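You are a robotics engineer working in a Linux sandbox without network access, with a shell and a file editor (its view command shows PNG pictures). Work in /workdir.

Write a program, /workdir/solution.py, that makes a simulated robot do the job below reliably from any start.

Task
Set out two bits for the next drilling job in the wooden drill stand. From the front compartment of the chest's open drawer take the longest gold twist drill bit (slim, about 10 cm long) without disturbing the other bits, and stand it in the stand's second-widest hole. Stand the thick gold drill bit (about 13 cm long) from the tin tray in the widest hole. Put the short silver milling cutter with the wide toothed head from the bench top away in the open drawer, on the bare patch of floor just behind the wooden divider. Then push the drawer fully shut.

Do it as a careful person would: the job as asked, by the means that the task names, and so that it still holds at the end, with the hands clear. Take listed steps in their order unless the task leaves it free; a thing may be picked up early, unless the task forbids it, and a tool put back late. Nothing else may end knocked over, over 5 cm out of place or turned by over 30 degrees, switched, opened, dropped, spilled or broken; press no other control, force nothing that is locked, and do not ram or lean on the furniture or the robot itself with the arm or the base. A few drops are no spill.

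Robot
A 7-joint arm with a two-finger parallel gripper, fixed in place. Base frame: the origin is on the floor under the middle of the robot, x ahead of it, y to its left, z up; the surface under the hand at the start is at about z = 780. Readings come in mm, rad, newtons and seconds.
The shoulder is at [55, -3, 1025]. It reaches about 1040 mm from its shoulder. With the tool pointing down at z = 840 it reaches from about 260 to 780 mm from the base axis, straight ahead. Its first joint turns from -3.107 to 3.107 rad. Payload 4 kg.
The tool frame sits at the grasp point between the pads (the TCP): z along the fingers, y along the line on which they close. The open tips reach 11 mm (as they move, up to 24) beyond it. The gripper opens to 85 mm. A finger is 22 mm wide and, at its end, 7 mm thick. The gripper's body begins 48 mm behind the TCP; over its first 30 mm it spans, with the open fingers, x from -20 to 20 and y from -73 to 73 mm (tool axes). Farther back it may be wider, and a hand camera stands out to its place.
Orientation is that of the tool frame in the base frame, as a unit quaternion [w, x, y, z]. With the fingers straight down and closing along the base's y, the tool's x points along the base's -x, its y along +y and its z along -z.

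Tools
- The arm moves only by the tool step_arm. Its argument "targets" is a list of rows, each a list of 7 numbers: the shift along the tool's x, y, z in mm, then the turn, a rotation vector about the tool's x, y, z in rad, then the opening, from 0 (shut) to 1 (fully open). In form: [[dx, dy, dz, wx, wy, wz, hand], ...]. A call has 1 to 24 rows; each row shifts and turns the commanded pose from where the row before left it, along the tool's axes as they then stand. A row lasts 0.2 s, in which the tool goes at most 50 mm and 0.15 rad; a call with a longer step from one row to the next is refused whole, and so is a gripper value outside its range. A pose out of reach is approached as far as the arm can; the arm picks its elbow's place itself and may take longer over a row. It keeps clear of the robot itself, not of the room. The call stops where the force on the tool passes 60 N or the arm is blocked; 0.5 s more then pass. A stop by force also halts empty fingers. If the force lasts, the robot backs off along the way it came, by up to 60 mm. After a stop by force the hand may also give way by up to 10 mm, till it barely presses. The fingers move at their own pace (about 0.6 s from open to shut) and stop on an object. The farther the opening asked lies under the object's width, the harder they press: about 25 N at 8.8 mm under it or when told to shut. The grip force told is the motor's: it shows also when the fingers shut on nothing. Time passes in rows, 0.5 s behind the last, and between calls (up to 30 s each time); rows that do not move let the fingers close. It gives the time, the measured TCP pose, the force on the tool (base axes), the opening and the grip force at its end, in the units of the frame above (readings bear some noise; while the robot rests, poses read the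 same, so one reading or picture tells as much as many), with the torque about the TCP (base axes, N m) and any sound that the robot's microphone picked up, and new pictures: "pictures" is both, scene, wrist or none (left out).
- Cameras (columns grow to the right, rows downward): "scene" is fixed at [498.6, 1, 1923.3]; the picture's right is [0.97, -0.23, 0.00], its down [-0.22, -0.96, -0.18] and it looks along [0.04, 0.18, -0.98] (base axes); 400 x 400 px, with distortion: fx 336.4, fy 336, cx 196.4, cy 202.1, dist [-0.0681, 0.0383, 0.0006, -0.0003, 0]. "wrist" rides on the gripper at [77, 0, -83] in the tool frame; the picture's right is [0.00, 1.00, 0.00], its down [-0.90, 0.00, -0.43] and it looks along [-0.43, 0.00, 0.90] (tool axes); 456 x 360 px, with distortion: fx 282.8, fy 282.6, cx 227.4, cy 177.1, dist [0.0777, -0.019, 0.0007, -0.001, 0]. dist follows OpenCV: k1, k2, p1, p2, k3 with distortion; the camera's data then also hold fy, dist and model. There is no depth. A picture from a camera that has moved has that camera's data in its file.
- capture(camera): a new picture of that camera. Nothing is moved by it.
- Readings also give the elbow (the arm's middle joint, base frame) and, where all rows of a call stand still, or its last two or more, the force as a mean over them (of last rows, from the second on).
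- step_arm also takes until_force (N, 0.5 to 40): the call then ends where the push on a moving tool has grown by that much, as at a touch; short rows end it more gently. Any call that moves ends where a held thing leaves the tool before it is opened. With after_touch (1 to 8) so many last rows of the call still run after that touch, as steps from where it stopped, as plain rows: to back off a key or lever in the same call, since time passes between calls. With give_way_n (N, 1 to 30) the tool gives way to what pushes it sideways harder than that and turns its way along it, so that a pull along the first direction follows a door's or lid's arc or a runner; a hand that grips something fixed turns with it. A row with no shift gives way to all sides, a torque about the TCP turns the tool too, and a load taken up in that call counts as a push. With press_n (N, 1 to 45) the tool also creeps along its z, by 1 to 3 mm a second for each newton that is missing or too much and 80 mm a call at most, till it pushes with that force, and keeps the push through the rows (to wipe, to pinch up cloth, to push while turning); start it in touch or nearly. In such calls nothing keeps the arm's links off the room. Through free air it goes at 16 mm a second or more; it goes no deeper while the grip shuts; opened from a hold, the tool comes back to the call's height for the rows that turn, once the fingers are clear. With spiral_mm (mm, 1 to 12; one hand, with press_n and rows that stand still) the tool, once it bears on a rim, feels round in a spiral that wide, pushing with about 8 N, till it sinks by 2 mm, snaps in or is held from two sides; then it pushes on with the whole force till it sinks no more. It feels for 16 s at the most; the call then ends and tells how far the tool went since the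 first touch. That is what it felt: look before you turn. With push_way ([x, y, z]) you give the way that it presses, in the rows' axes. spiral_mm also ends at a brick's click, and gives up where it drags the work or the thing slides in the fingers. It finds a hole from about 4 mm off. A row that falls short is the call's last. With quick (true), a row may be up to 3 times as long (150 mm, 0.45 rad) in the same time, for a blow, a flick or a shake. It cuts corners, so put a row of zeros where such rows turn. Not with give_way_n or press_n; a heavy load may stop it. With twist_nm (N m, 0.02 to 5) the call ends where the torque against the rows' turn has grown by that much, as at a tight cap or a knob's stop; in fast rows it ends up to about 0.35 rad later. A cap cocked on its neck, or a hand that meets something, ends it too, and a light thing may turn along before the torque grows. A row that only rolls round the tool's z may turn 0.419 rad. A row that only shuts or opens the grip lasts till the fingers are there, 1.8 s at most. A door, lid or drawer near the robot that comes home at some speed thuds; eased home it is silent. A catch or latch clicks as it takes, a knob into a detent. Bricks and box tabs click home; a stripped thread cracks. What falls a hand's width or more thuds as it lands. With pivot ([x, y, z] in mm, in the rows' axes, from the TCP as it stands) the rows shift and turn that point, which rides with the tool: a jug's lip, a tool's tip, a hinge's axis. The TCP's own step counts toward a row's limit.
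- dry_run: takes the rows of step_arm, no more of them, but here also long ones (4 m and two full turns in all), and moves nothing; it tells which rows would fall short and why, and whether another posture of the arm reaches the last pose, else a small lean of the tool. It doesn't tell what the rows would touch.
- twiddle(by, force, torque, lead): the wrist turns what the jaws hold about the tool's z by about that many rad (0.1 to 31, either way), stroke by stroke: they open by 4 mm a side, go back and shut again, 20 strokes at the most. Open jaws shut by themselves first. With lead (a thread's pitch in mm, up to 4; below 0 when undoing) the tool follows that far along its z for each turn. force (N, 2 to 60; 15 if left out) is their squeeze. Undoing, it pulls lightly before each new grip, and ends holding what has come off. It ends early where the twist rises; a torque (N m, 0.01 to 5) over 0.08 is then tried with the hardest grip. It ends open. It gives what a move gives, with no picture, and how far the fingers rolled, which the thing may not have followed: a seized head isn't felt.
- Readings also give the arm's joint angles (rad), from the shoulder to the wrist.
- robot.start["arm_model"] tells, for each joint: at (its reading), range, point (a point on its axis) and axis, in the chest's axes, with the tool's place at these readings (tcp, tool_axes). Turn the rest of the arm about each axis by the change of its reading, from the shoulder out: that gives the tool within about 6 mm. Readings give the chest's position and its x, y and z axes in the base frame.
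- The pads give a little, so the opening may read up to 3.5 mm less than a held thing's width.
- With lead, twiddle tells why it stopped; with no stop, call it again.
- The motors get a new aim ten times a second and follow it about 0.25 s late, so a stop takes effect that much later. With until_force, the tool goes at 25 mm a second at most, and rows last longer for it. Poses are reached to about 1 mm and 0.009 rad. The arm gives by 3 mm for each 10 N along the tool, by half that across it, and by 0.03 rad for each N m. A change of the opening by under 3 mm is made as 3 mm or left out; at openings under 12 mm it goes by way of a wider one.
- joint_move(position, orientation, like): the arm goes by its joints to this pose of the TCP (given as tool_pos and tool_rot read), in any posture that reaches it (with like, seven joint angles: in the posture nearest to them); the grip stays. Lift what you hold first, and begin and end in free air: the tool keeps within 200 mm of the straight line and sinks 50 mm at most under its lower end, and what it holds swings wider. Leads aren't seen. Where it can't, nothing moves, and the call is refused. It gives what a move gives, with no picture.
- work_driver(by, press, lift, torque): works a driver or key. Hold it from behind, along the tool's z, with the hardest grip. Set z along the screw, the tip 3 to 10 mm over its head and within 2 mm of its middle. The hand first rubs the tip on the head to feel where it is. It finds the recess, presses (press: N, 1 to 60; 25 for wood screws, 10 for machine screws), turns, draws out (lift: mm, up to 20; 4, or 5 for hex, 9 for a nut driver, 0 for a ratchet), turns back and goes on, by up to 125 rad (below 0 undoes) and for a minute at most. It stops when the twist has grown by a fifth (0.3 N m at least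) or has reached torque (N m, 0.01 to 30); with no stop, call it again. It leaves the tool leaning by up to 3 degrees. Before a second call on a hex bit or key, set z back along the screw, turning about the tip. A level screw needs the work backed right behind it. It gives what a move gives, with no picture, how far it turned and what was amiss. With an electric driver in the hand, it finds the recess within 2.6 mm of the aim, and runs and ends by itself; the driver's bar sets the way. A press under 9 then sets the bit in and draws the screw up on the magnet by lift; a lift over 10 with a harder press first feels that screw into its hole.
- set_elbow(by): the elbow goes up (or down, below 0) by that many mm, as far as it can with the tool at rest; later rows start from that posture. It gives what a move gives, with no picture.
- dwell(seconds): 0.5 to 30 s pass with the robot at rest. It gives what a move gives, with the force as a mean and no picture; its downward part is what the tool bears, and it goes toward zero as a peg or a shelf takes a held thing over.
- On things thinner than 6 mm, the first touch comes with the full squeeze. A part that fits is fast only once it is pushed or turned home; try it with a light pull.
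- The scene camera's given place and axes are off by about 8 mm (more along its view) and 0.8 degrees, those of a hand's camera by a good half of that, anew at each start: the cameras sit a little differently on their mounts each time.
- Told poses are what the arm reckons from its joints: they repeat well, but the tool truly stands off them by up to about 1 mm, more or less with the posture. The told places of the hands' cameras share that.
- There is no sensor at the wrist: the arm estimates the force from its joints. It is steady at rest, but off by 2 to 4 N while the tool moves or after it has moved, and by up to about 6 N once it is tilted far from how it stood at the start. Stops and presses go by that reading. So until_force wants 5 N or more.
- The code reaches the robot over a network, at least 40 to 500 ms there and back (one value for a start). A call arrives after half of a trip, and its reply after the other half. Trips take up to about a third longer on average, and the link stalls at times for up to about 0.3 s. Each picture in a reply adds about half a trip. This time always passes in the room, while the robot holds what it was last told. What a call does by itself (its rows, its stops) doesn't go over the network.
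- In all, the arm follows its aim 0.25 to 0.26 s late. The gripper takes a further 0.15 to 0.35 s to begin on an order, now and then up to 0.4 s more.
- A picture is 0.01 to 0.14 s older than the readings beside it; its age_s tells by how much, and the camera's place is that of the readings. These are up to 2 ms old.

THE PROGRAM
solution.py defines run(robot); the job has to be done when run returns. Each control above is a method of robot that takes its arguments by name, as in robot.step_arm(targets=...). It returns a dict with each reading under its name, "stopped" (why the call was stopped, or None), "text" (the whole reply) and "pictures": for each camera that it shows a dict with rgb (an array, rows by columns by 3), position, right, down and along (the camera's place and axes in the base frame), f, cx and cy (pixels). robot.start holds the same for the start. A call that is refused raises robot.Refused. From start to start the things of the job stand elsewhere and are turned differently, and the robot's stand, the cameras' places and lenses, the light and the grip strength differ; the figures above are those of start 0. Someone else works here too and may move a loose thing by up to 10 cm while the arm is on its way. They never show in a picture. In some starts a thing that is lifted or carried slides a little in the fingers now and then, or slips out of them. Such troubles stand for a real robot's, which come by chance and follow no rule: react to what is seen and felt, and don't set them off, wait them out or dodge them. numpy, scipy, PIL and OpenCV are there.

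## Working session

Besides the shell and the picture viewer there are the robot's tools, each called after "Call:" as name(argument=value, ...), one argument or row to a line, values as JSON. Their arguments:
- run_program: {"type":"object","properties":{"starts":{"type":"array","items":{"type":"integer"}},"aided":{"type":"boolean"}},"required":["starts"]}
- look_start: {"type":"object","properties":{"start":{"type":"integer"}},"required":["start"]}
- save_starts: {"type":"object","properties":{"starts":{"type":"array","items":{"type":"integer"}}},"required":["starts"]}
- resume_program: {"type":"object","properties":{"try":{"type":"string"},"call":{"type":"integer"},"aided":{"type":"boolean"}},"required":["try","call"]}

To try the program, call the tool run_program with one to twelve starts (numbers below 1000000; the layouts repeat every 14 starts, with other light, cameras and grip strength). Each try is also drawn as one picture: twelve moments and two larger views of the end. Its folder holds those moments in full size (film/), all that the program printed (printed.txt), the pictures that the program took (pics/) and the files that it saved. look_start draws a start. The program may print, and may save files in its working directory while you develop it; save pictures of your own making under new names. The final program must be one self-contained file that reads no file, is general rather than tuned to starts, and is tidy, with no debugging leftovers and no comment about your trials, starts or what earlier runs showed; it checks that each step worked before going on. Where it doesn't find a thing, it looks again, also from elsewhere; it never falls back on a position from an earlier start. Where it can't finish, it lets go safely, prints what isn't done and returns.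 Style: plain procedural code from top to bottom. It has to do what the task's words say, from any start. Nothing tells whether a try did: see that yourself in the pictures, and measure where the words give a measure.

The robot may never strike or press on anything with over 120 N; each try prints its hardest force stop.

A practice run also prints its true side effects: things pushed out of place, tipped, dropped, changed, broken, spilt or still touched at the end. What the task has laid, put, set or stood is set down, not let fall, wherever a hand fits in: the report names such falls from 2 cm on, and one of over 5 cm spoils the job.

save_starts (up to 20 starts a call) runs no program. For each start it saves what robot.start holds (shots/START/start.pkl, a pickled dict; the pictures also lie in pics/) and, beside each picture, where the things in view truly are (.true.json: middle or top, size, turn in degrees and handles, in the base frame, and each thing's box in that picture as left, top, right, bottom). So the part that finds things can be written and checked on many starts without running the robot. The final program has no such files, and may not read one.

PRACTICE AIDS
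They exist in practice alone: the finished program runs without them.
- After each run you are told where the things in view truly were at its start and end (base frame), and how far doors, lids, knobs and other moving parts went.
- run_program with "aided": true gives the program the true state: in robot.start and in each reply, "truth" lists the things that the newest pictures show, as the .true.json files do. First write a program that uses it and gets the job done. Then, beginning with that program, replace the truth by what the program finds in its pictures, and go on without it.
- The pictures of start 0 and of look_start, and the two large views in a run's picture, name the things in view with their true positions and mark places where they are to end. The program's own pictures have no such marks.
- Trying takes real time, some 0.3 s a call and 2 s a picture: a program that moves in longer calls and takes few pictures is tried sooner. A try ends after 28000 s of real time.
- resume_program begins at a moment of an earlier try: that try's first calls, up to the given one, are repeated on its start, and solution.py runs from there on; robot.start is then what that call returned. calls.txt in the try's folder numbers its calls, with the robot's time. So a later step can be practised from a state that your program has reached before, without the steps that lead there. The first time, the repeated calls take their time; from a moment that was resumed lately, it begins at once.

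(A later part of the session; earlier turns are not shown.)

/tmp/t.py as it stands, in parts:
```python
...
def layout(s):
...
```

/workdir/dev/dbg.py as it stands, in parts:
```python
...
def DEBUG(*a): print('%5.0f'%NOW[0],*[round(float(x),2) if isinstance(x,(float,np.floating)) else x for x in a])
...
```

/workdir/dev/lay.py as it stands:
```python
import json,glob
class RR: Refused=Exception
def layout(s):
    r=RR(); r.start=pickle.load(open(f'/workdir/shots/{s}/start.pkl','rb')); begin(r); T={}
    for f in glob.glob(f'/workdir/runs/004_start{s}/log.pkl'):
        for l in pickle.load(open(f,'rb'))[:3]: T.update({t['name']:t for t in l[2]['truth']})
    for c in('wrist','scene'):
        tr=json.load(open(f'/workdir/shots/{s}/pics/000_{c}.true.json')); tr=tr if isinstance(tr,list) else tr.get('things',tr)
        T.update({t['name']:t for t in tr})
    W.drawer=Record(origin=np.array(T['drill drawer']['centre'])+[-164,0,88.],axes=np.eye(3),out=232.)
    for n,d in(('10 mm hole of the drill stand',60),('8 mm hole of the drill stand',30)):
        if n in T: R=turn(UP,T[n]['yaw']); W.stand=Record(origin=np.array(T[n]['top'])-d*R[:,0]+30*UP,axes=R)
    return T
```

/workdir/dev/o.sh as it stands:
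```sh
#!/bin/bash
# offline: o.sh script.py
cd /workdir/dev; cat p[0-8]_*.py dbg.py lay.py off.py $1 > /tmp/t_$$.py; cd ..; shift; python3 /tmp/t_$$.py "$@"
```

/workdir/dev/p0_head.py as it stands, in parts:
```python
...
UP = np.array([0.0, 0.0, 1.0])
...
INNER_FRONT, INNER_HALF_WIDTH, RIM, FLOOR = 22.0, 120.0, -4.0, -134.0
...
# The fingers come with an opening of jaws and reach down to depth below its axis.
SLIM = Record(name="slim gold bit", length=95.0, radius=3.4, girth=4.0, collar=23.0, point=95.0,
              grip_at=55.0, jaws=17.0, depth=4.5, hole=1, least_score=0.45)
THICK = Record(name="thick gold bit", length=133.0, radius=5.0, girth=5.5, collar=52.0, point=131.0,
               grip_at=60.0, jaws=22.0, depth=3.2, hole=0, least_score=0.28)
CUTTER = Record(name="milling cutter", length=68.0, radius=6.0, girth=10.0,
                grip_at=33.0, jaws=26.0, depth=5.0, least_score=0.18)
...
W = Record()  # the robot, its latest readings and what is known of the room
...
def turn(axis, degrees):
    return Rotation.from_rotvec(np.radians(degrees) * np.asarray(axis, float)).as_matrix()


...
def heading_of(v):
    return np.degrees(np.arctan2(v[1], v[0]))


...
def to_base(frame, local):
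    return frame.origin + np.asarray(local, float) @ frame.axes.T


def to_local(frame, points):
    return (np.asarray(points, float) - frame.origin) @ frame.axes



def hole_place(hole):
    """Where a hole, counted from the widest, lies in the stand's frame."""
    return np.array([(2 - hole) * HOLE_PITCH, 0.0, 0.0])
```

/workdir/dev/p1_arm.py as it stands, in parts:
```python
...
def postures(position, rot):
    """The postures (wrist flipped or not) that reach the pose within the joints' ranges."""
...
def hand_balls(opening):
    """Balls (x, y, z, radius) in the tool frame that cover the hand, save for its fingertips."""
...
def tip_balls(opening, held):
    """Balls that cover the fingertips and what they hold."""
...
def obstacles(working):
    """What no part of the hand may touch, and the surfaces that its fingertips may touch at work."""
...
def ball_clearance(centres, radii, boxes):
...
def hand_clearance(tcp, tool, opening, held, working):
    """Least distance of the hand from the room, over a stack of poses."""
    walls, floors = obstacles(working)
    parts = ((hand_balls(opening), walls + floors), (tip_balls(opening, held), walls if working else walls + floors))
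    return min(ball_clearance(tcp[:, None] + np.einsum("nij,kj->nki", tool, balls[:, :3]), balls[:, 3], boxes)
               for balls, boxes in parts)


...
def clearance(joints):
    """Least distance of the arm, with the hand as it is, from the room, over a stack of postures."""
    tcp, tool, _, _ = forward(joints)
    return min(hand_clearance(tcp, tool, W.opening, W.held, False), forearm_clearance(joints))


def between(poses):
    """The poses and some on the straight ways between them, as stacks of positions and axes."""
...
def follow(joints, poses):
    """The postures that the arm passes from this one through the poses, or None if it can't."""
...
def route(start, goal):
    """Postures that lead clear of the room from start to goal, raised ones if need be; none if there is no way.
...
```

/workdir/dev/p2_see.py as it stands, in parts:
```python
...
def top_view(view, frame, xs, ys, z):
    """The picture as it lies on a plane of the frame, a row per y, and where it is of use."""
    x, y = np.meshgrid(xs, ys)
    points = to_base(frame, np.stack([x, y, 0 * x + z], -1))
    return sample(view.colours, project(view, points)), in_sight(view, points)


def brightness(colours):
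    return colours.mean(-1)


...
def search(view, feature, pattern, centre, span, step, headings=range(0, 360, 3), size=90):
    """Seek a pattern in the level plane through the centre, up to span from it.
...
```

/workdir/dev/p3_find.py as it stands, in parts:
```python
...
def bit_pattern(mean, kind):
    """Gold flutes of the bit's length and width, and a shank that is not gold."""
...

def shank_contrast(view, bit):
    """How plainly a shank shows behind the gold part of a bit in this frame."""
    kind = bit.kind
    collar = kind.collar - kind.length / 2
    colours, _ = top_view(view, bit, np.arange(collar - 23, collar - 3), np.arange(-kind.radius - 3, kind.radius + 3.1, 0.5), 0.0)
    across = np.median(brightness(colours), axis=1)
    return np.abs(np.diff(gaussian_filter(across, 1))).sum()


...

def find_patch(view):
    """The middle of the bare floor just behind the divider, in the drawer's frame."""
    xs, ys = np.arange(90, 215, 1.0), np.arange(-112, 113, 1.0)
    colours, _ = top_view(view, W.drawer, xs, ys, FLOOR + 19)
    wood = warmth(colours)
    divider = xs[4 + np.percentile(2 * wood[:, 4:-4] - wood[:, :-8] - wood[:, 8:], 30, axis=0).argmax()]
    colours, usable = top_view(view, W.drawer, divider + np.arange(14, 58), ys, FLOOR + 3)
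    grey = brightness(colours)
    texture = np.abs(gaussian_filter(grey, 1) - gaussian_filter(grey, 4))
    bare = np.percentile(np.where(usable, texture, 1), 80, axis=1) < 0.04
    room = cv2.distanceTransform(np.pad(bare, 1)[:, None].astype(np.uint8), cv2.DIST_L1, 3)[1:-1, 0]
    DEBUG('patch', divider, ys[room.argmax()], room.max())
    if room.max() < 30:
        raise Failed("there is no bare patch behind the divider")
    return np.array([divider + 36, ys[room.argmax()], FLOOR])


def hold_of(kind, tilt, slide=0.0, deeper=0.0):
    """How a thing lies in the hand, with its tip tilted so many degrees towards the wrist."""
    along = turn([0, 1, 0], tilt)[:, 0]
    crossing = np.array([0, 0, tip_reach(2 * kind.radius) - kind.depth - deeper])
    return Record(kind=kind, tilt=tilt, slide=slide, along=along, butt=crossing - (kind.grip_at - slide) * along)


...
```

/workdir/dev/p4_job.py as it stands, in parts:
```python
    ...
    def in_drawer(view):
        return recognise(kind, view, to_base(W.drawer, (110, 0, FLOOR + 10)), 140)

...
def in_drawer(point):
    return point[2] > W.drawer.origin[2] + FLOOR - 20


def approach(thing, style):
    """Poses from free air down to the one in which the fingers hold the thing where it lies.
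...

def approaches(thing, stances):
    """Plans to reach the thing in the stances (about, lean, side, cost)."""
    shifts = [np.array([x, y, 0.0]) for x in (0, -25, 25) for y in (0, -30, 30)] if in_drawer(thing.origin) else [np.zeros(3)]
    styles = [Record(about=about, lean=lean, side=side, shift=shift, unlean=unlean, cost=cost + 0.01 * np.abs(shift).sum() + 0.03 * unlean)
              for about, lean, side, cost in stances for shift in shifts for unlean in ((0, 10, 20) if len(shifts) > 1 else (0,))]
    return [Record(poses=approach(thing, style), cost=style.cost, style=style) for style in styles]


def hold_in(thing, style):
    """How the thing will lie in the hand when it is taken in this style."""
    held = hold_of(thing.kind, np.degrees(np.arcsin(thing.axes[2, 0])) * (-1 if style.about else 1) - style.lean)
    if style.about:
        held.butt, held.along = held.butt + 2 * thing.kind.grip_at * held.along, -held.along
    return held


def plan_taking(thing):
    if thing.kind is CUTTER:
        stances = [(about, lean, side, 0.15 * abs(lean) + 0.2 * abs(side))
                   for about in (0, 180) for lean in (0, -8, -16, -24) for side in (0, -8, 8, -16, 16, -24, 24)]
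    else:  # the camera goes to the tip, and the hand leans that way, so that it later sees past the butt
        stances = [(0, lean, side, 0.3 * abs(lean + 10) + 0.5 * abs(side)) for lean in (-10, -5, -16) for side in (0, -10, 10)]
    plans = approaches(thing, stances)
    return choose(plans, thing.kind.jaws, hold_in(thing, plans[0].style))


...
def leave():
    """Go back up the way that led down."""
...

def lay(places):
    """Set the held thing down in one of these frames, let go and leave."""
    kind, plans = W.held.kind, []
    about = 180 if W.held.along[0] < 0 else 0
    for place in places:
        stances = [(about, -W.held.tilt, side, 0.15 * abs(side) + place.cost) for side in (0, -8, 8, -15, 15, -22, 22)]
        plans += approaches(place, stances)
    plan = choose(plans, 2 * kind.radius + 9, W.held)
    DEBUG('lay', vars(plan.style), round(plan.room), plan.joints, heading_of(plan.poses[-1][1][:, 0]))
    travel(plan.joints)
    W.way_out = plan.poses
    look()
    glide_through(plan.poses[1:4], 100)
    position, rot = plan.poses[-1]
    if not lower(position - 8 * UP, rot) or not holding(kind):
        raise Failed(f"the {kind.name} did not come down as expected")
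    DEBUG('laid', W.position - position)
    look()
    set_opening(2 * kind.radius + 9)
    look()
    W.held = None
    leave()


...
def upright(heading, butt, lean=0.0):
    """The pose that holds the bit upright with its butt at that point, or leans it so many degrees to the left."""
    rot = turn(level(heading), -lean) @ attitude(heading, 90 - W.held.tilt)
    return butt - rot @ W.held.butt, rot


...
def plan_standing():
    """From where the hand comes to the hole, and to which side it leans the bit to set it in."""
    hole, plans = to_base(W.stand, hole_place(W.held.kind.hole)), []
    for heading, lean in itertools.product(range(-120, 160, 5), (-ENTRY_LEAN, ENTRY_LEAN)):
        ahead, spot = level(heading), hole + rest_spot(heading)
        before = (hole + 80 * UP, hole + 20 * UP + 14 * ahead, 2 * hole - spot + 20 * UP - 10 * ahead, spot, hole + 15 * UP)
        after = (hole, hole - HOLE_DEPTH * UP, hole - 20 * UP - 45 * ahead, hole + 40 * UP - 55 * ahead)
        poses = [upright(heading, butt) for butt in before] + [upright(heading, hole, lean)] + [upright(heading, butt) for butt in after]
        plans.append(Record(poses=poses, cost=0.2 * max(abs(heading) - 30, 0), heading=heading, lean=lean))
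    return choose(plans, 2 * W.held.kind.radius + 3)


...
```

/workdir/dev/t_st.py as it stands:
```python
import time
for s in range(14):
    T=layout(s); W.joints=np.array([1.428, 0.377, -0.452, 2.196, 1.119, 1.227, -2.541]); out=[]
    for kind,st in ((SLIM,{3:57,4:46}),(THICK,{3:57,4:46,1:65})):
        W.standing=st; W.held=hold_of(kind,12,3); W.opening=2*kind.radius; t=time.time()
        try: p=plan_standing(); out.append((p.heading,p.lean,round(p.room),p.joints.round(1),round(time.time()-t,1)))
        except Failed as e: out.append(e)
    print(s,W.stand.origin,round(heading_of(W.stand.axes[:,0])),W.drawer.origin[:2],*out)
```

Call:
run_program(
  starts=[0],
  aided=true,
)

```text
start 0: the program ran to its end; ended at 202 s after 109 calls; force stops 0; side effects: dull drill is still touched; picture: runs/020_start0/film.png
truly, at the start (base frame, mm): 6.8 mm twist drill bit middle [556.0, 261.0, 1015.0], turned -42.0 degrees; 8 mm hole of the drill stand top [402.0, 415.0, 790.0], turned -77.0 degrees; used 10 mm twist drill bit middle [584.0, -112.0, 789.0], turned -84.0 degrees; 10 mm hole of the drill stand top [408.0, 385.0, 790.0], turned -77.0 degrees; T-slot mill middle [337.0, 145.0, 788.0], turned -55.0 degrees; drill drawer back compartment top [672.0, 172.0, 1005.0], turned -90.0 degrees; drill drawer middle [639.0, 200.0, 1051.0], slid to 232.0 (shut 0.0, open 285.0); thread tap middle [556.0, 96.0, 1010.0], turned -4.0 degrees; spotting drill middle [548.0, 126.0, 1009.0], turned 4.0 degrees; end mill middle [562.0, 115.0, 1007.0], turned 8.0 degrees; spotting drill middle [567.0, 137.0, 1009.0], turned -1.0 degrees; stub drill bit middle [560.0, 162.0, 1013.0], turned 7.0 degrees; thread tap middle [593.0, 105.0, 1007.0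], turned 9.0 degrees; transfer punch middle [571.0, 151.0, 1006.0], turned -171.0 degrees; thread tap middle [592.0, 115.0, 1007.0], turned 9.0 degrees; centre drill middle [599.0, 100.0, 1007.0], turned 5.0 degrees
truly, at the end (base frame, mm): 6.8 mm twist drill bit middle [403.0, 411.0, 837.0], turned -18.0 degrees; 8 mm hole of the drill stand top [402.0, 411.0, 790.0], turned -77.0 degrees; used 10 mm twist drill bit middle [395.0, 379.0, 922.0], turned 157.0 degrees; 10 mm hole of the drill stand top [409.0, 382.0, 790.0], turned -77.0 degrees; T-slot mill middle [337.0, 145.0, 788.0], turned -55.0 degrees; drill drawer back compartment top [672.0, 172.0, 1005.0], turned -90.0 degrees; drill drawer middle [639.0, 200.0, 1051.0], slid to 232.0 (shut 0.0, open 285.0); drill stand middle [396.0, 440.0, 800.0], turned -77.0 degrees; 5 mm twist drill bit middle [389.0, 470.0, 833.0], turned -133.0 degrees; 3.5 mm twist drill bit middle [566.0, 311.0, 1007.0], turned 1.0 degrees; 4.5 mm twist drill bit middle [568.0, 316.0, 1007.0], turned 1.0 degrees; 5 mm twist drill bit middle [567.0, 307.0, 1007.0], turned 1.0 degrees; 3.5 mm twist drill bit middle [566.0, 295.0, 1007.0], turned 4.0 degrees; 5.5 mm twist drill bit middle [569.0, 300.0, 1008.0], turned 4.0 degrees; 5.5 mm twist drill bit middle [568.0, 284.0, 1008.0], turned 9.0 degrees; 4 mm twist drill bit middle [572.0, 290.0, 1007.0], turned 7.0 degrees
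truly, parts that move: drill drawer slides from 0 (shut) to 285 (open) mm: 232 at the start, 232 to 232 on the way, 232 at the end; left eye shield turns from 0 (shut) to 95 (open) degrees: -0 at the start, -0 to -0 on the way, -0 at the end; left tool rest slides from 0 (shut) to 14 (open) mm: 0 at the start, 0 to 0 on the way, 0 at the end; left tool rest knob turns from 0 (shut) to 90 (open) degrees: 0 at the start, 0 to 0 on the way, 0 at the end; grinder switch turns from -7 (shut) to 7 (open) degrees: -7 at the start, -7 to -7 on the way, -7 at the end
    raise Failed("the bit did not meet the stand")
<run_path>.Failed: the bit did not meet the stand
```

```bash
cd /workdir; tail -n +14 runs/020_start0/debug.txt | grep -v "STOP.*asked\| fit \|shank" | cut -c1-200
```

```text
   65 grip [-0.24  0.61  0.27] 6.8
   76 hold [279.5 153.5] [14.11  1.33 -0.05] [ 0.03 -0.02  0.06 -0.03]
   76 stand 0.63 [397.23 443.24 820.  ] -77.3 1.0
   76 standing 0 -15.0 20 [ 1.51  0.78  0.    1.97 -1.61 -1.32  0.4 ]
   91 hole [-0.51  0.51] 4.22 1.0
   93 butt 1.5 4.63
   97 hold [280.5 153.5 304.2] [12.99  0.98  0.19] [ 0.6  -0.14 -0.12 -0.52  0.13  0.03]
   97 hold [280.5  153.47 304.2 ] [12.98  0.98  0.18] [ 0.59 -0.13 -0.12 -0.53  0.12  0.02]
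  100 hole [ 0.18 -0.06] 4.26 1.0
  101 over 0 [-0.18 -0.39  3.88]
  105 entered [ 0.03  1.09 -1.55] [-0.6  -4.16 -6.25] None
  108 depth 0.0 30.0 [ 3.7 -1.9  0.7]
  115 stands 20 1.0
  115 recognise thick gold bit 0.33 [ 593.4  -160.41  787.  ]
  117 plan {'about': 0, 'lean': -10, 'side': 0, 'shift': array([0., 0., 0.]), 'unlean': 0, 'cost': np.float64(0.0)} 20 [-0.21  0.6   0.    1.27  0.18  1.22  1.83]
  134 recognise thick gold bit 0.64 [ 590.31 -159.73  787.  ]
  153 true [584.0, -112.0, 789.0] -84.0
  158 touched [-0.2   0.14 -1.02]
  160 grip [-0.1   0.24 -0.62] 10.0
  177 hold [251.5  56.5] [10.29  0.04 -0.43] [ 0.19 -0.1   0.15 -0.29]
  177 stand 0.56 [397.83 439.44 820.  ] -77.3 1.0
  177 standing -10 -15.0 2 [ 1.5   0.84  0.    1.89 -1.74 -1.45  0.42]
  196 hole [-0.7   0.43] 5.3 1.0
  198 butt -16.5 2.24
Traceback (most recent call last):
  File "solution.py", line 1349, in run
    try: _run(robot)
         ~~~~^^^^^^^
  File "solution.py", line 1315, in run
    place(kind)
    ~~~~~^^^^^^
  File "solution.py", line 1248, in stand_bit
    feel_hold(heading, hole)
    ~~~~~~~~~^^^^^^^^^^^^^^^
  File "solution.py", line 1193, in feel_hold
    raise Failed("the bit did not meet the stand")
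<run_path>.Failed: the bit did not meet the stand
```

```bash
cd /workdir
grep -h -A1 "recognise" runs/01[2-6]_start0/debug.txt runs/020_start0/debug.txt | grep -v "^--" | paste - - | cut -c1-120 | tail -14; ls runs | tr '\n' ' '; ls shots
```

```text
   33 recognise slim gold bit 0.68 [ 556.02  262.73 1015.  ]	   33    shank 2.3 0.99
   41 recognise slim gold bit 0.59 [ 555.35  261.99 1015.  ]	   41    shank 1.32 1.65
   31 recognise slim gold bit 0.61 [ 559.07  260.05 1015.  ]	   31    shank 2.28 1.13
   38 recognise slim gold bit 0.59 [ 558.4  259.3 1015. ]	   38    shank 1.72 1.2
  103 recognise thick gold bit 0.35 [ 587.88 -111.1   787.  ]	  103    shank 1.26 0.27
  116 recognise thick gold bit 0.73 [ 584.48 -107.44  787.  ]	  116    shank 2.68 1.06
   31 recognise slim gold bit 0.63 [ 558.29  260.66 1015.  ]	   31    shank 2.32 1.14
   39 recognise slim gold bit 0.62 [ 558.36  259.25 1015.  ]	   39    shank 1.56 1.33
  105 recognise thick gold bit 0.33 [ 587.98 -113.46  787.  ]	  105    shank 1.14 0.15
  122 recognise thick gold bit 0.73 [ 584.37 -107.8   787.  ]	  122    shank 2.47 1.06
   32 recognise slim gold bit 0.63 [ 559.11  260.02 1015.  ]	   32    shank 2.16 1.04
   40 recognise slim gold bit 0.61 [ 557.7   259.95 1015.  ]	   40    shank 1.71 1.22
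  115 recognise thick gold bit 0.33 [ 593.4  -160.41  787.  ]	  115    shank 0.24 1.36
  134 recognise thick gold bit 0.64 [ 590.31 -159.73  787.  ]	  134    shank 0.23 2.86
002_start0 003_start0 004_start0 004_start11 004_start5 004_start9 005_start5 006_start0 007_start0 008_start0 009_start0 010_start0 011_start0 012_start0 013_start0 014_start0 015_start0 016_start0 017_start0 018_start0 019_start0 020_start0 0
1
10
11
12
13
2
3
4
5
6
7
8
9
```

```bash
cd /workdir/dev; python3 - <<'E'
s=open('p3_find.py').read()
old=s[s.index("def shank_contrast"):s.index("def find_patch")]
new='''def shank_contrast(view, kind, frame):
    """How plainly a shank shows behind the gold part of a bit in this frame."""
    collar = kind.collar - kind.length / 2
    colours, _ = top_view(view, frame, np.arange(collar - 21, collar - 3), np.arange(-kind.radius - 3, kind.radius + 3.1, 0.5), 0.0)
    across = np.median(brightness(colours), axis=1)
    return np.abs(np.diff(gaussian_filter(across, 1))).sum()


def recognise(kind, view, centre, span, step=1.0):
    """The frame of the thing of this kind in the level plane through the centre, or None."""
    feature, pattern = (brightness, cutter_pattern) if kind is CUTTER else (goldness, lambda mean: bit_pattern(mean, kind))
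    found = search(view, feature, pattern, centre, span, step)
    DEBUG('recognise', kind.name, round(found.score, 2), getattr(found, 'origin', None))
    if found.score < kind.least_score:
        return None
    if kind is not CUTTER:  # the gold part looks alike from both ends, so the shank decides
        headings = heading_of(found.axes[:, 0]) + np.array([177, 180, 183])
        other = search(view, feature, pattern, to_base(found, (kind.collar - 2, 0, 0)), 10, step, headings)
        DEBUG('   shank', [(round(f.score, 2), round(float(shank_contrast(view, kind, f)), 2)) for f in (found, other)])
        found = max(found, other, key=lambda frame: frame.score + 0.15 * shank_contrast(view, kind, frame))
    found.kind = kind
    return found


'''
s=s.replace(old,new)
open('p3_find.py','w').write(s)
E
cat > t2.py <<'E'
for s in (10,7):
  T=layout(s); W.opening=10; W.standing={3:57,4:46,1:65}; W.held=hold_of(THICK,10,0)
  W.joints=np.array([1.428, 0.377, -0.452, 2.196, 1.119, 1.227, -2.541])
  _c=choose
  def choose(plans,op):
    for p in plans:
        if -35<=p.heading<=10 and p.lean<0:
            rooms=[hand_clearance(a[None],r[None],op,W.held,True) for a,r in p.poses]
            print(s,p.heading,np.round(rooms).astype(int),[(q.round(1),follow(q,p.poses) is not None and np.abs(follow(q,p.poses)).max(0).round(2)[[3,6]]) for q in postures(*p.poses[0])])
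  plan_standing()
E
./o.sh t2.py | sed 's/array//g'
```

```text
10 -35 [25  8  6  8  4 15  1  1 23 36] [(([ 1.5,  0.9,  0. ,  1.7,  1.1,  1.7, -2.7]), False), (([ 1.5,  0.9,  0. ,  1.7, -2.1, -1.7,  0.4]), ([1.81, 0.45]))]
10 -30 [25 10  6  9  4 16  1  1 26 38] [(([ 1.5,  0.9,  0. ,  1.8,  1.1,  1.6, -2.7]), False), (([ 1.5,  0.9,  0. ,  1.8, -2. , -1.6,  0.4]), ([1.9 , 0.41]))]
10 -25 [25 11  7 11  5 17  2  2 28 40] [(([ 1.5,  0.8,  0. ,  1.9,  1.2,  1.5, -2.8]), False), (([ 1.5,  0.8,  0. ,  1.9, -2. , -1.5,  0.4]), ([1.99, 0.36]))]
10 -20 [25 11  7 12  6 19  3  3 28 43] [(([ 1.5,  0.8,  0. ,  2. ,  1.2,  1.5, -2.8]), False), (([ 1.5,  0.8,  0. ,  2. , -1.9, -1.5,  0.3]), ([2.08, 0.3 ]))]
10 -15 [25 12  8 14  7 20  4  4 28 45] [(([ 1.6,  0.8,  0. ,  2.1,  1.3,  1.5, -2.9]), False), (([ 1.6,  0.8,  0. ,  2.1, -1.8, -1.5,  0.2]), ([2.17, 0.3 ]))]
10 -10 [25 12  9 15  8 20  5  5 28 47] [(([ 1.6,  0.8,  0. ,  2.2,  1.4,  1.4, -3. ]), False), (([ 1.6,  0.8,  0. ,  2.2, -1.8, -1.4,  0.2]), ([2.26, 0.4 ]))]
10 -5 [25 12 11 15  9 20  7  7 28 50] [(([ 1.6,  0.8,  0. ,  2.3, -1.7, -1.4,  0.1]), ([2.34, 0.51]))]
10 0 [25 11 12 15 11 20  8  8 28 52] [(([ 1.6,  0.8,  0. ,  2.4, -1.6, -1.4,  0. ]), ([2.43, 0.62]))]
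10 5 [25 11 14 16 12 20 10 10 28 54] [(([ 1.6,  0.8,  0. ,  2.5, -1.5, -1.4, -0.1]), False)]
10 10 [25 11 16 16 13 20 11 11 28 56] []
7 -35 [25  8  6  8  4 15  1  1 23 36] [(([ 1.5,  0.9,  0. ,  1.6,  1. ,  1.7, -2.6]), False), (([ 1.5,  0.9,  0. ,  1.6, -2.1, -1.7,  0.5]), ([1.7, 0.5]))]
7 -30 [25 10  6  9  4 16  1  1 26 38] [(([ 1.5,  0.9,  0. ,  1.7,  1.1,  1.6, -2.7]), False), (([ 1.5,  0.9,  0. ,  1.7, -2.1, -1.6,  0.5]), ([1.8 , 0.46]))]
7 -25 [25 11  7 11  5 17  2  2 28 40] [(([ 1.5,  0.9,  0. ,  1.8,  1.1,  1.6, -2.7]), False), (([ 1.5,  0.9,  0. ,  1.8, -2. , -1.6,  0.4]), ([1.89, 0.42]))]
7 -20 [25 11  7 12  6 19  3  3 28 43] [(([ 1.6,  0.8,  0. ,  1.9,  1.2,  1.5, -2.8]), False), (([ 1.6,  0.8,  0. ,  1.9, -2. , -1.5,  0.4]), ([1.98, 0.37]))]
7 -15 [25 12  8 14  7 20  4  4 28 45] [(([ 1.6,  0.8,  0. ,  2. ,  1.3,  1.5, -2.8]), False), (([ 1.6,  0.8,  0. ,  2. , -1.9, -1.5,  0.3]), ([2.07, 0.31]))]
7 -10 [25 12  9 15  8 20  5  5 28 47] [(([ 1.6,  0.8,  0. ,  2.1,  1.3,  1.5, -2.9]), False), (([ 1.6,  0.8,  0. ,  2.1, -1.8, -1.5,  0.2]), ([2.16, 0.3 ]))]
7 -5 [25 12 11 15  9 20  7  7 28 50] [(([ 1.6,  0.8,  0. ,  2.2,  1.4,  1.4, -3. ]), False), (([ 1.6,  0.8,  0. ,  2.2, -1.7, -1.4,  0.2]), ([2.25, 0.4 ]))]
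7 0 [25 11 12 15 11 20  8  8 28 52] [(([ 1.6,  0.8,  0. ,  2.3, -1.6, -1.4,  0.1]), ([2.34, 0.5 ]))]
7 5 [25 11 14 16 12 20 10 10 28 54] [(([ 1.6,  0.8,  0. ,  2.4, -1.5, -1.4,  0. ]), ([2.42, 0.61]))]
7 10 [25 11 16 16 13 20 11 11 28 56] [(([ 1.6,  0.8,  0. ,  2.5, -1.4, -1.4, -0.1]), False)]
```

```bash
cd /workdir/dev; cat > t2.py <<'E'
for s in (10,7):
  T=layout(s); W.opening=10; W.standing={3:57,4:46,1:65}; W.held=hold_of(THICK,10,0)
  a=W.joints=np.array([1.428, 0.377, -0.452, 2.196, 1.119, 1.227, -2.541])
  g=postures(*upright(-10,to_base(W.stand,hole_place(0))+80*UP))[-1]; print(g,clearance(a),clearance(g), route(a,g))
  for az in (0.85,1.1,1.4,1.7,2.0):
    p,m=[np.array([az,0.15,0,2.0,0,w,0]) for w in (0.45,-0.45)]
    print(az, clearance(np.linspace(a,p,40)), clearance(np.linspace(m,g,40)))
E
./o.sh t2.py | sed 's/array//g'
```

```text
[ 1.57  0.77  0.    2.2  -1.77 -1.43  0.17] 101.0986402621628 24.143201264664686 []
0.85 59.51947468465066 11.7589833688485
1.1 72.83892192008693 10.222331367208376
1.4 72.83892192008693 10.488848367685144
1.7 72.83892192008693 9.73217172625571
2.0 72.83892192008693 9.352942549487143
[ 1.6   0.79  0.    2.1  -1.81 -1.45  0.25] 101.14561665974372 24.087234188021952 []
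0.85 52.88976472909897 14.29869233287452
1.1 72.84871778654986 13.007019746955212
1.4 72.84871778654986 11.95133118617203
1.7 72.84871778654986 11.227756430895099
2.0 72.8487177865502 10.824123055506146
```

```bash
cd /workdir/dev; sed -i 's/before = (hole + 80 \* UP,/before = (hole + 110 * UP,/' p4_job.py; ./o.sh t_st.py | sed 's/array//g' | cut -c1-200 | sed 's/\[[^]]*\]//;s/  */ /g';  ./build.sh p0_head.py p1_arm.py p2_see.py p3_find.py p4_job.py dbg.py
```

```text
0 -77 [475. 200.] (-10, -15.0, 14, ([ 1.5, 0.8, 0. , 1.8, -1.8, -1.5, 0.6]), 0.9) (10, -15.0, 7, ([ 1.5, 0.6, 0. , 2.2, -1.4, -1.3, 0.2]), 1.8)
1 53 [475. 250.] (-15, 15.0, 14, ([ 1.6, 1. , 0. , 1.2, 1.3, 1.6, -2.3]), 1.2) (-20, 15.0, 4, ([ 1.5, 1.1, 0. , 0.9, 1.2, 1.7, -2.1]), 0.9)
2 128 [475. 200.] (-20, 15.0, 14, ([ 1.6, 1. , 0. , 1.3, 1.2, 1.7, -2.3]), 1.1) (5, 15.0, 9, ([ 1.7, 0.8, 0. , 1.7, 1.4, 1.4, -2.5]), 1.1)
3 -90 [475. 250.] (-15, 15.0, 14, ([ 1.6, 0.9, 0. , 1.5, 1.3, 1.6, -2.4]), 0.5) (15, -15.0, 10, ([ 1.5, 0.7, 0. , 2.2, -1.4, -1.3, 0.3]), 1.4)
4 173 [475. 200.] (-20, 15.0, 14, ([ 1.6, 1. , 0. , 1.4, 1.2, 1.7, -2.4]), 0.8) (-5, 15.0, 12, ([ 1.7, 0.8, 0. , 1.7, 1.3, 1.5, -2.5]), 0.9)
5 167 [475. 250.] (5, 15.0, 14, ([ 1.6, 0.8, 0. , 1.7, 1.5, 1.4, -2.5]), 1.0) (-15, -15.0, 12, ([ 1.6, 1. , 0. , 1.2, 1.2, 1.7, -2.3]), 0.4)
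6 169 [475. 150.] (-25, 15.0, 14, ([ 1.6, 0.9, 0. , 1.4, 1.1, 1.7, -2.4]), 1.6) (-10, 15.0, 12, ([ 1.7, 0.8, 0. , 1.7, 1.2, 1.5, -2.6]), 1.0)
7 -90 [475. 150.] (-15, -15.0, 14, ([ 1.6, 0.8, 0. , 1.9, -1.9, -1.5, 0.5]), 1.4) (-5, -15.0, 7, ([ 1.6, 0.7, 0. , 2.2, -1.8, -1.4, 0.3]), 1.9)
8 -150 [525. 150.] (-30, 15.0, 13, ([ 1.4, 0.9, 0. , 1.5, 1.2, 1.7, -2.4]), 0.9) (-20, 15.0, 8, ([ 1.5, 0.8, 0. , 1.7, 1.2, 1.6, -2.6]), 2.8)
9 73 [475. 250.] (-15, -15.0, 14, ([ 1.5, 1. , 0. , 1.2, 1.3, 1.6, -2.2]), 1.3) (-20, 15.0, 9, ([ 1.5, 1.2, 0. , 0.9, 1.3, 1.7, -2.1]), 0.9)
10 -90 [475. 100.] (-25, -15.0, 14, ([ 1.5, 0.8, 0. , 1.8, -2. , -1.6, 0.5]), 0.9) (-10, -15.0, 5, ([ 1.6, 0.7, 0. , 2.2, -1.8, -1.4, 0.3]), 1.9)
11 -90 [525. 150.] (-20, 15.0, 13, ([ 1.4, 0.8, 0. , 1.7, 1.3, 1.5, -2.6]), 1.1) (0, -15.0, 8, ([ 1.4, 0.7, 0. , 2.2, -1.5, -1.3, 0.3]), 1.9)
12 80 [525. 150.] (-30, -15.0, 14, ([ 1.4, 1. , 0. , 1.2, 1.2, 1.7, -2.3]), 0.4) (-25, 15.0, 10, ([ 1.4, 1. , 0. , 1.1, 1.2, 1.7, -2.2]), 0.6)
13 63 [525. 250.] (-25, -15.0, 14, ([ 1.4, 1.1, 0. , 0.9, 1.2, 1.7, -2.1]), 1.1) (-25, 15.0, 7, ([ 1.4, 1.2, 0. , 0.7, 1.3, 1.8, -2. ]), 0.7)
1352 ../solution.py
```

Call:
run_program(
  starts=[0],
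  aided=true,
)

```text
start 0: the program ran to its end; ended at 255 s after 143 calls; force stops 0; side effects: t slot mill is still touched; picture: runs/021_start0/film.png
truly, at the start (base frame, mm): 6.8 mm twist drill bit middle [556.0, 261.0, 1015.0], turned -42.0 degrees; 8 mm hole of the drill stand top [402.0, 415.0, 790.0], turned -77.0 degrees; used 10 mm twist drill bit middle [584.0, -112.0, 789.0], turned -84.0 degrees; 10 mm hole of the drill stand top [408.0, 385.0, 790.0], turned -77.0 degrees; T-slot mill middle [337.0, 145.0, 788.0], turned -55.0 degrees; drill drawer back compartment top [672.0, 172.0, 1005.0], turned -90.0 degrees; drill drawer middle [639.0, 200.0, 1051.0], slid to 232.0 (shut 0.0, open 285.0); thread tap middle [556.0, 96.0, 1010.0], turned -4.0 degrees; spotting drill middle [548.0, 126.0, 1009.0], turned 4.0 degrees; end mill middle [562.0, 115.0, 1007.0], turned 8.0 degrees; spotting drill middle [567.0, 137.0, 1009.0], turned -1.0 degrees; stub drill bit middle [560.0, 162.0, 1013.0], turned 7.0 degrees; thread tap middle [593.0, 105.0, 1007.0], turned 9.0 degrees; transfer punch middle [571.0, 151.0, 1006.0], turned -171.0 degrees; thread tap middle [592.0, 115.0, 1007.0], turned 9.0 degrees; centre drill middle [599.0, 100.0, 1007.0], turned 5.0 degrees
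truly, at the end (base frame, mm): used 10 mm twist drill bit middle [410.0, 381.0, 856.0], turned -73.0 degrees; 10 mm hole of the drill stand top [410.0, 381.0, 790.0], turned -77.0 degrees; T-slot mill middle [336.0, 144.0, 954.0], turned -54.0 degrees; drill drawer back compartment top [672.0, 172.0, 1005.0], turned -90.0 degrees; drill drawer middle [639.0, 200.0, 1051.0], slid to 232.0 (shut 0.0, open 285.0); spotting drill middle [548.0, 126.0, 1009.0], turned 4.0 degrees; stub drill bit middle [560.0, 162.0, 1013.0], turned 7.0 degrees; 4 mm twist drill bit middle [558.0, 186.0, 1010.0], turned 22.0 degrees; thread tap middle [556.0, 96.0, 1010.0], turned -4.0 degrees; end mill middle [562.0, 115.0, 1007.0], turned 8.0 degrees; spotting drill middle [567.0, 137.0, 1009.0], turned -1.0 degrees; reamer middle [566.0, 178.0, 1008.0], turned 15.0 degrees; 3 mm twist drill bit middle [555.0, 233.0, 1006.0], turned 11.0 degrees; transfer punch middle [571.0, 151.0, 1006.0], turned -171.0 degrees; corner rounding mill middle [568.0, 209.0, 1012.0], turned 11.0 degrees; 3 mm twist drill bit middle [567.0, 232.0, 1006.0], turned 11.0 degrees
truly, parts that move: drill drawer slides from 0 (shut) to 285 (open) mm: 232 at the start, 232 to 232 on the way, 232 at the end; left eye shield turns from 0 (shut) to 95 (open) degrees: -0 at the start, -0 to -0 on the way, -0 at the end; left tool rest slides from 0 (shut) to 14 (open) mm: 0 at the start, 0 to 0 on the way, 0 at the end; left tool rest knob turns from 0 (shut) to 90 (open) degrees: 0 at the start, 0 to 0 on the way, 0 at the end
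    raise Failed("the arm has no room there")
<run_path>.Failed: the arm has no room there
```

```bash
cd /workdir; tail -n +26 runs/021_start0/debug.txt | grep -v "STOP.*asked\| fit " | sed 's/np.float64//g;s/array//g' | cut -c1-200
```

```text
  107 depth 0.0 29.97 [ 1.1 -2.6  7.2]
  114 stands 20 1.0
  114 recognise thick gold bit 0.35 [ 587.88 -111.81  787.  ]
  114    shank [(0.35, 1.29), (0.39, 0.28)]
  116 plan {'about': 0, 'lean': -10, 'side': 0, 'shift': ([0., 0., 0.]), 'unlean': 0, 'cost': (0.0)} 20 [-0.3   0.64  0.    1.2  -0.17  1.36 -1.18]
  132 recognise thick gold bit 0.76 [ 584.37 -107.15  787.  ]
  132    shank [(0.76, 2.53), (0.73, 1.75)]
  151 true [584.0, -112.0, 789.0] -84.0
  156 touched [ 0.45  0.34 -1.22]
  159 grip [ 0.15 -0.06 -0.72] 10.0
  176 hold [249.5  34.5] [9.22 5.05 2.25] [-0.93  0.49 -0.38  1.5 ]
  176 stand 0.48 [397.59 440.12 820.  ] -77.3 0.98
  176 standing 10 -15.0 7 [ 1.47  0.7   0.    2.26 -1.33 -1.36  0.18]
  193 hole [-0.64  0.57] 5.25 1.0
  195 butt -7.5 2.8
  198 hold [250.5   33.5  311.03] [11.54  5.29  1.96] [-2.09  1.59  0.19  0.92  1.31 -0.57]
  198 hold [250.5   35.47 311.03] [11.81  5.16  2.15] [-1.74  1.04  0.14  0.98  1.43 -0.27]
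  202 hole [ 0.12 -0.07] 5.23 1.0
  206 over 3 [-0.47 -0.04  3.95]
  210 entered [-0.64  2.3   0.27] [ 0.58 -2.71 -6.74] None
  212 depth 0.0 11.39 [ 3.1 -1.6  0.1]
  214 depth 2.5 10.85 [ 1.8 -1.3  2. ]
  218 depth -2.5 30.14 [ 3.5 -1.3  1.1]
  225 stands 20 1.0
  231 recognise milling cutter 0.29 [338.56 143.97 788.  ]
  233 plan {'about': 180, 'lean': -16, 'side': 0, 'shift': ([0., 0., 0.]), 'unlean': 0, 'cost': (2.4)} 20 [ 0.77  0.12  0.    2.03 -2.82 -1.05 -1.88]
  242 recognise milling cutter 0.27 [339.74 142.35 788.  ]
  249 touched [ 0.4   0.65 -1.23]
  251 grip [ 0.5   0.75 -0.03] 12.0
Traceback (most recent call last):
  File "solution.py", line 1348, in run
    try: _run(robot)
         ~~~~^^^^^^^
  File "solution.py", line 1314, in run
    place(kind)
    ~~~~~^^^^^^
  File "solution.py", line 1274, in put_away
    lay([Record(kind=kind, origin=patch, axes=W.drawer.axes @ turn(UP, heading + veer), cost=0.1 * abs(veer))
    ~~~^^^^^^^^^^^^^^^^^^^^^^^^^^^^^^^^^^^^^^^^^^^^^^^^^^^^^^^^^^^^^^^^^^^^^^^^^^^^^^^^^^^^^^^^^^^^^^^^^^^^^^
  File "solution.py", line 1114, in lay
    plan = choose(plans, 2 * kind.radius + 9, W.held)
  File "solution.py", line 282, in choose
    raise Failed("the arm has no room there")
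<run_path>.Failed: the arm has no room there
```

```bash
cd /workdir/dev
sed -i 's/collar=52.0/collar=47.5/; s/collar=23.0/collar=24.0/' p0_head.py
python3 - <<'E'
s=open('p4_job.py').read()
old=s[s.index("def approaches(thing, stances):"):s.index("def hold_in(")]
new='''def approaches(thing, stances):
    """Plans to reach the thing in the stances (about, lean, side, cost)."""
    ways = [(np.zeros(3), 0)]
    if in_drawer(thing.origin):
        behind = to_local(W.drawer, thing.origin)[0] > W.drawer.out - 100
        shifts = itertools.product((-40, -70, -100) if behind else (0, -25, 25), (0, -30, 30), (0,))
        ways = list(itertools.product((W.drawer.axes @ shift for shift in shifts), (0, 10, 20)))
    styles = [Record(about=about, lean=lean, side=side, shift=shift, unlean=unlean, cost=cost + 0.01 * np.abs(shift).sum() + 0.03 * unlean)
              for about, lean, side, cost in stances for shift, unlean in ways]
    return [Record(poses=approach(thing, style), cost=style.cost, style=style) for style in styles]


'''
s=s.replace(old,new)
old=s[s.index("def lay(places):"):s.index("    DEBUG('lay'")]
new='''def plan_laying(places):
    about, plans = 180 if W.held.along[0] < 0 else 0, []
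    for place in places:
        plans += approaches(place, [(about, -W.held.tilt, side, 0.15 * abs(side) + place.cost) for side in (0, -12, 12, -22, 22)])
    return choose(plans, 2 * W.held.kind.radius + 9, W.held)


def lay(places):
    """Set the held thing down in one of these frames, let go and leave."""
    kind, plan = W.held.kind, plan_laying(places)
'''
s=s.replace(old,new)
open('p4_job.py','w').write(s)
E
cat > t3.py <<'E'
import time
for s in range(14):
    T=layout(s); W.joints=np.array([1.428, 0.377, 0, 2.196, 1.119, 1.227, -2.541]); W.standing={3:57,4:46,1:65,0:103}; W.opening=26; W.held=None
    t=T['T-slot mill']; c=Record(kind=CUTTER,origin=np.array(t['centre']),axes=turn(UP,t['yaw']))
    try:
        t0=time.time(); p=plan_taking(c); st=p.style; print(s,c.origin[:2]-W.drawer.origin[:2],t['yaw'],(st.about,st.lean,st.side),round(p.room),p.joints.round(1),round(time.time()-t0),end=' | ')
        W.held=hold_in(c,st); W.joints=p.joints; W.opening=12; t0=time.time()
        patch=to_base(W.drawer,(195,-33,FLOOR+8))
        p=plan_laying([Record(kind=CUTTER, origin=patch, axes=W.drawer.axes @ turn(UP, heading + veer), cost=0.1 * abs(veer)) for heading in (90, -90) for veer in (0, -25, 25)])
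        st=p.style; print((st.lean,st.side,st.unlean),st.shift[:2],round(heading_of(p.poses[-1][1][:,0])),round(p.room),p.joints.round(1),round(time.time()-t0))
    except Failed as e: print(s,e)
E
./o.sh t3.py | sed 's/  */ /g'
```

```text
0 [-138. -55.] -55.0 (0, 0, 0) 20 [ 0.5 0.1 0. 2. 0. 1. -1.4] 0 | (np.float64(-0.0), -22, 0) [-70. 0.] 90 4 [0.4 0.3 0. 1. 0.1 1.4 1.2] 2
1 [-104. -54.] 75.0 (180, 0, 0) 16 [ 0.6 0.2 0. 1.9 0. 1.1 -2.4] 0 | (np.float64(0.0), -22, 20) [-70. 0.] 90 4 [ 0.2 0.3 0. 1.1 -0.3 1.2 1.4] 3
2 [-63. -69.] 137.0 (0, -24, -8) 15 [0.7 0.1 0. 2.1 0.6 0.8 1.3] 0 | (np.float64(-24.0), -12, 10) [-70. 0.] 110 4 [0.4 0.5 0. 0.8 0.2 1.7 1.6] 2
3 [-80. -71.] 60.0 (0, 0, -24) 14 [ 0.8 0.2 0. 2. 0.5 0.9 -0.1] 0 | (np.float64(-0.0), -22, 0) [-70. 0.] 90 4 [0.5 0.4 0. 0.9 0.2 1.5 1.1] 2
4 [-58. -38.] -113.0 (0, -24, 8) 6 [ 0.2 0.1 0. 2.2 -0.5 0.6 -1.8] 0 | 4 the arm has no room there
5 [-120. -57.] -115.0 (0, 0, 0) 20 [ 0.6 0.2 0. 1.9 0. 1.1 -2.6] 0 | (np.float64(-0.0), -22, 0) [-70. 0.] 90 4 [0.5 0.4 0. 0.9 0.2 1.5 1.1] 2
6 [-66. -50.] 100.0 (0, -24, -16) 7 [0.7 0.2 0. 2.1 0.6 1. 0.6] 0 | (np.float64(-24.0), -12, 0) [-70. 0.] 110 4 [ 0.5 0.4 0. 1. -2.7 -1.6 -1.6] 3
7 [-166. -77.] 85.0 (0, 0, 8) 20 [ 0.2 0.1 0. 2. -0. 1.2 1.3] 0 | (np.float64(-0.0), -22, 0) [-70. 0.] 90 4 [0.3 0.3 0. 1.1 0.1 1.4 1.3] 2
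8 [-103. -56.] 25.0 (180, -16, -16) 17 [-0.1 0.1 0. 2. -0.5 0.9 -2.4] 0 | (np.float64(-16.0), -12, 0) [-70. 0.] 112 4 [0.3 0.6 0. 0.7 0.3 1.7 1.7] 2
9 [-82. -60.] -23.0 (180, -24, 0) 20 [0.9 0.2 0. 2. 0.5 0.9 1.6] 0 | (np.float64(-24.0), -12, 0) [-70. 0.] 110 4 [0.6 0.6 0. 0.7 0.5 1.7 1.4] 2
10 [-127. -49.] -97.0 (180, -8, 0) 20 [0.3 0.1 0. 2. 0.1 1.1 1.1] 0 | (np.float64(-8.0), -22, 0) [-70. 0.] 87 2 [0.3 0.3 0. 1.1 0.2 1.4 1.3] 2
11 [-45. -65.] -121.0 (0, -24, 16) 11 [ 0. 0.1 0. 2.2 -0.5 0.5 -1.7] 0 | (np.float64(-24.0), -12, 0) [-70. 0.] 110 4 [0.4 0.6 0. 0.7 0.4 1.6 1.6] 2
12 the arm has no room there
13 [-113. -42.] -23.0 (180, -8, 0) 20 [0.6 0.3 0. 1.8 0.1 1. 2. ] 0 | (np.float64(-8.0), -22, 0) [-70. 0.] 87 2 [0.5 0.6 0. 0.6 0.3 1.7 1.1] 2
```

```bash
cd /workdir/dev; python3 - <<'E'
s=open('p4_job.py').read()
old=s[s.index("    ways = [(np.zeros(3), 0)]"):s.index("    styles = [Record(about")]
new='''    if not in_drawer(thing.origin):
        ways = itertools.product((0, -40, -80), (0,), (0,))
    elif to_local(W.drawer, thing.origin)[0] > W.drawer.out - 100:
        ways = itertools.product((-40, -70, -100), (0, -30, 30), (0, 10, 20))
    else:
        ways = itertools.product((0, -25, 25), (0, -30, 30), (0, 10, 20))
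    ways = [(W.drawer.axes @ (x, y, 0), unlean) for x, y, unlean in ways]
'''
s=s.replace(old,new)
s=s.replace("for lean in (0, -8, -16, -24) for side in (0, -8, 8, -16, 16, -24, 24)]","for lean in (0, -6, -12, -20) for side in (0, -6, 6, -12, 12)]").replace("0.15 * abs(lean) + 0.2 * abs(side))","0.3 * abs(lean) + 0.3 * abs(side))")
s=s.replace("for side in (0, -12, 12, -22, 22)])","for side in (0, -13, 13, -17, 17, -21, 21)])")
open('p4_job.py','w').write(s)
E
cat >> off.py <<'E'
def limit(poses,opening,held):
    tcp,tool=between(poses); walls,floors=obstacles(True); out=[]
    for nm,balls,boxes in (('hand',hand_balls(opening),walls+floors),('tip',tip_balls(opening,held),walls)):
        for b in boxes:
            r=min((ball_clearance(tcp[i][None]+tool[i]@bl[:3],bl[3],[b]),i,tuple(bl.round().tolist())) for i in range(len(tcp)) for bl in balls)
            out.append((round(float(r[0]),1),nm,r[1],r[2],np.array(b[1]).tolist()))
    return sorted(out)[:3]
E
sed -i 's/^    except Failed/        if s in (0,2): print(limit(p.poses,21,W.held))\n    except Failed/' t3.py; ./o.sh t3.py | sed 's/np.float64//g;s/  */ /g'
```

```text
0 [-138. -55.] -55.0 (0, 0, 0) 20 [ 0.5 0.1 0. 2. 0. 1. -1.4] 0 | ((-0.0), -21, 0) [-70. 0.] 90 5 [0.4 0.4 0. 1. 0.1 1.4 1.2] 2
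[(4.6, 'hand', 12, (-7.0, -28.0, -27.0, 12.0), [0.0, -130.5, -142.0]), (6.9, 'hand', 9, (-7.0, 56.0, -72.0, 11.0), [232.0, -150.0, 6.0]), (13.1, 'hand', 4, (-7.0, 56.0, -72.0, 11.0), [199.0, -65.0, 88.0])]
1 [-104. -54.] 75.0 (0, 0, 0) 20 [ 0.6 0.1 0. 2. -0. 1. 0.7] 0 | ((-0.0), -21, 0) [-70. 0.] 90 5 [0.5 0.4 0. 0.9 0.2 1.5 1.1] 2
2 [-63. -69.] 137.0 (0, -12, 0) 20 [0.6 0.1 0. 2. 0.2 1. 1.7] 0 | ((-12.0), -17, 0) [-70. 0.] 111 5 [0.4 0.4 0. 1. 0.2 1.5 1.6] 2
[(5.1, 'hand', 12, (7.0, -28.0, -27.0, 12.0), [0.0, -130.5, -142.0]), (7.0, 'hand', 9, (-7.0, 56.0, -72.0, 11.0), [232.0, -150.0, 6.0]), (12.6, 'tip', 12, (-32.0, 0.0, 26.0, 10.0), [232.0, -2000.0, -400.0])]
3 [-80. -71.] 60.0 (180, -6, 0) 20 [ 0.5 0.1 0. 2. -0.1 0.9 -2.5] 0 | ((-6.0), -21, 0) [-70. 0.] 88 4 [0.5 0.5 0. 0.8 0.3 1.6 1.1] 2
4 [-58. -38.] -113.0 (180, 0, -12) 20 [0.7 0.1 0. 2.1 0.2 0.9 0.3] 0 | ((0.0), -21, 0) [-70. 0.] 90 5 [0.4 0.4 0. 1. 0.1 1.4 1.2] 2
5 [-120. -57.] -115.0 (0, 0, 0) 20 [ 0.6 0.2 0. 1.9 0. 1.1 -2.6] 0 | ((-0.0), -21, 0) [-70. 0.] 90 5 [0.5 0.4 0. 0.9 0.2 1.5 1.1] 3
6 [-66. -50.] 100.0 (0, -6, -6) 20 [ 0.5 -0. 0. 2.1 0.2 1. 1.1] 0 | ((-6.0), -21, 0) [-70. 0.] 88 4 [0.3 0.3 0. 1. 0.2 1.5 1.2] 2
7 [-166. -77.] 85.0 (0, 0, 6) 20 [ 0.2 0.1 0. 2.1 -0. 1.1 1.3] 0 | ((-0.0), -21, 0) [-70. 0.] 90 5 [0.3 0.3 0. 1.1 0.1 1.4 1.3] 2
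8 [-103. -56.] 25.0 (0, 0, -6) 20 [ 0.4 0.1 0. 2.1 0.1 1. -0.1] 0 | ((-0.0), -21, 0) [-70. 0.] 90 5 [0.2 0.4 0. 0.9 0.1 1.5 1.3] 2
9 [-82. -60.] -23.0 (180, -6, 0) 20 [0.7 0.1 0. 2. 0.1 1. 2. ] 0 | ((-6.0), -21, 0) [-70. 0.] 88 4 [0.5 0.5 0. 0.8 0.3 1.6 1.1] 2
10 [-127. -49.] -97.0 (180, -6, 0) 20 [0.3 0.1 0. 2. 0.1 1.1 1.1] 0 | ((-6.0), -21, 0) [-70. 0.] 88 4 [0.2 0.3 0. 1.1 0.2 1.4 1.3] 2
11 [-45. -65.] -121.0 (0, -12, 0) 20 [ 0.1 0.1 0. 2. -0.2 0.9 -2.1] 0 | ((-12.0), -17, 0) [-70. 0.] 111 5 [0.3 0.5 0. 0.8 0.2 1.5 1.7] 2
12 [-47. -41.] 158.0 (0, -12, 0) 20 [0.4 0.1 0. 2. 0.2 0.9 2.2] 0 | ((-12.0), -17, 0) [-70. 0.] 111 5 [0.3 0.5 0. 0.8 0.2 1.5 1.7] 2
13 [-113. -42.] -23.0 (180, 0, 0) 20 [0.6 0.2 0. 1.8 0. 1.1 2.2] 0 | ((0.0), -21, 0) [-70. 0.] 90 5 [0.4 0.6 0. 0.7 0.1 1.6 1.2] 2
```

```bash
cd /workdir/dev; sed -i 's/2 \* W.held.kind.radius + 9/2 * W.held.kind.radius + 7/; s/set_opening(2 \* kind.radius + 9)/set_opening(2 * kind.radius + 7)/' p4_job.py; ./build.sh p0_head.py p1_arm.py p2_see.py p3_find.py p4_job.py dbg.py
```

```text
1360 ../solution.py
```

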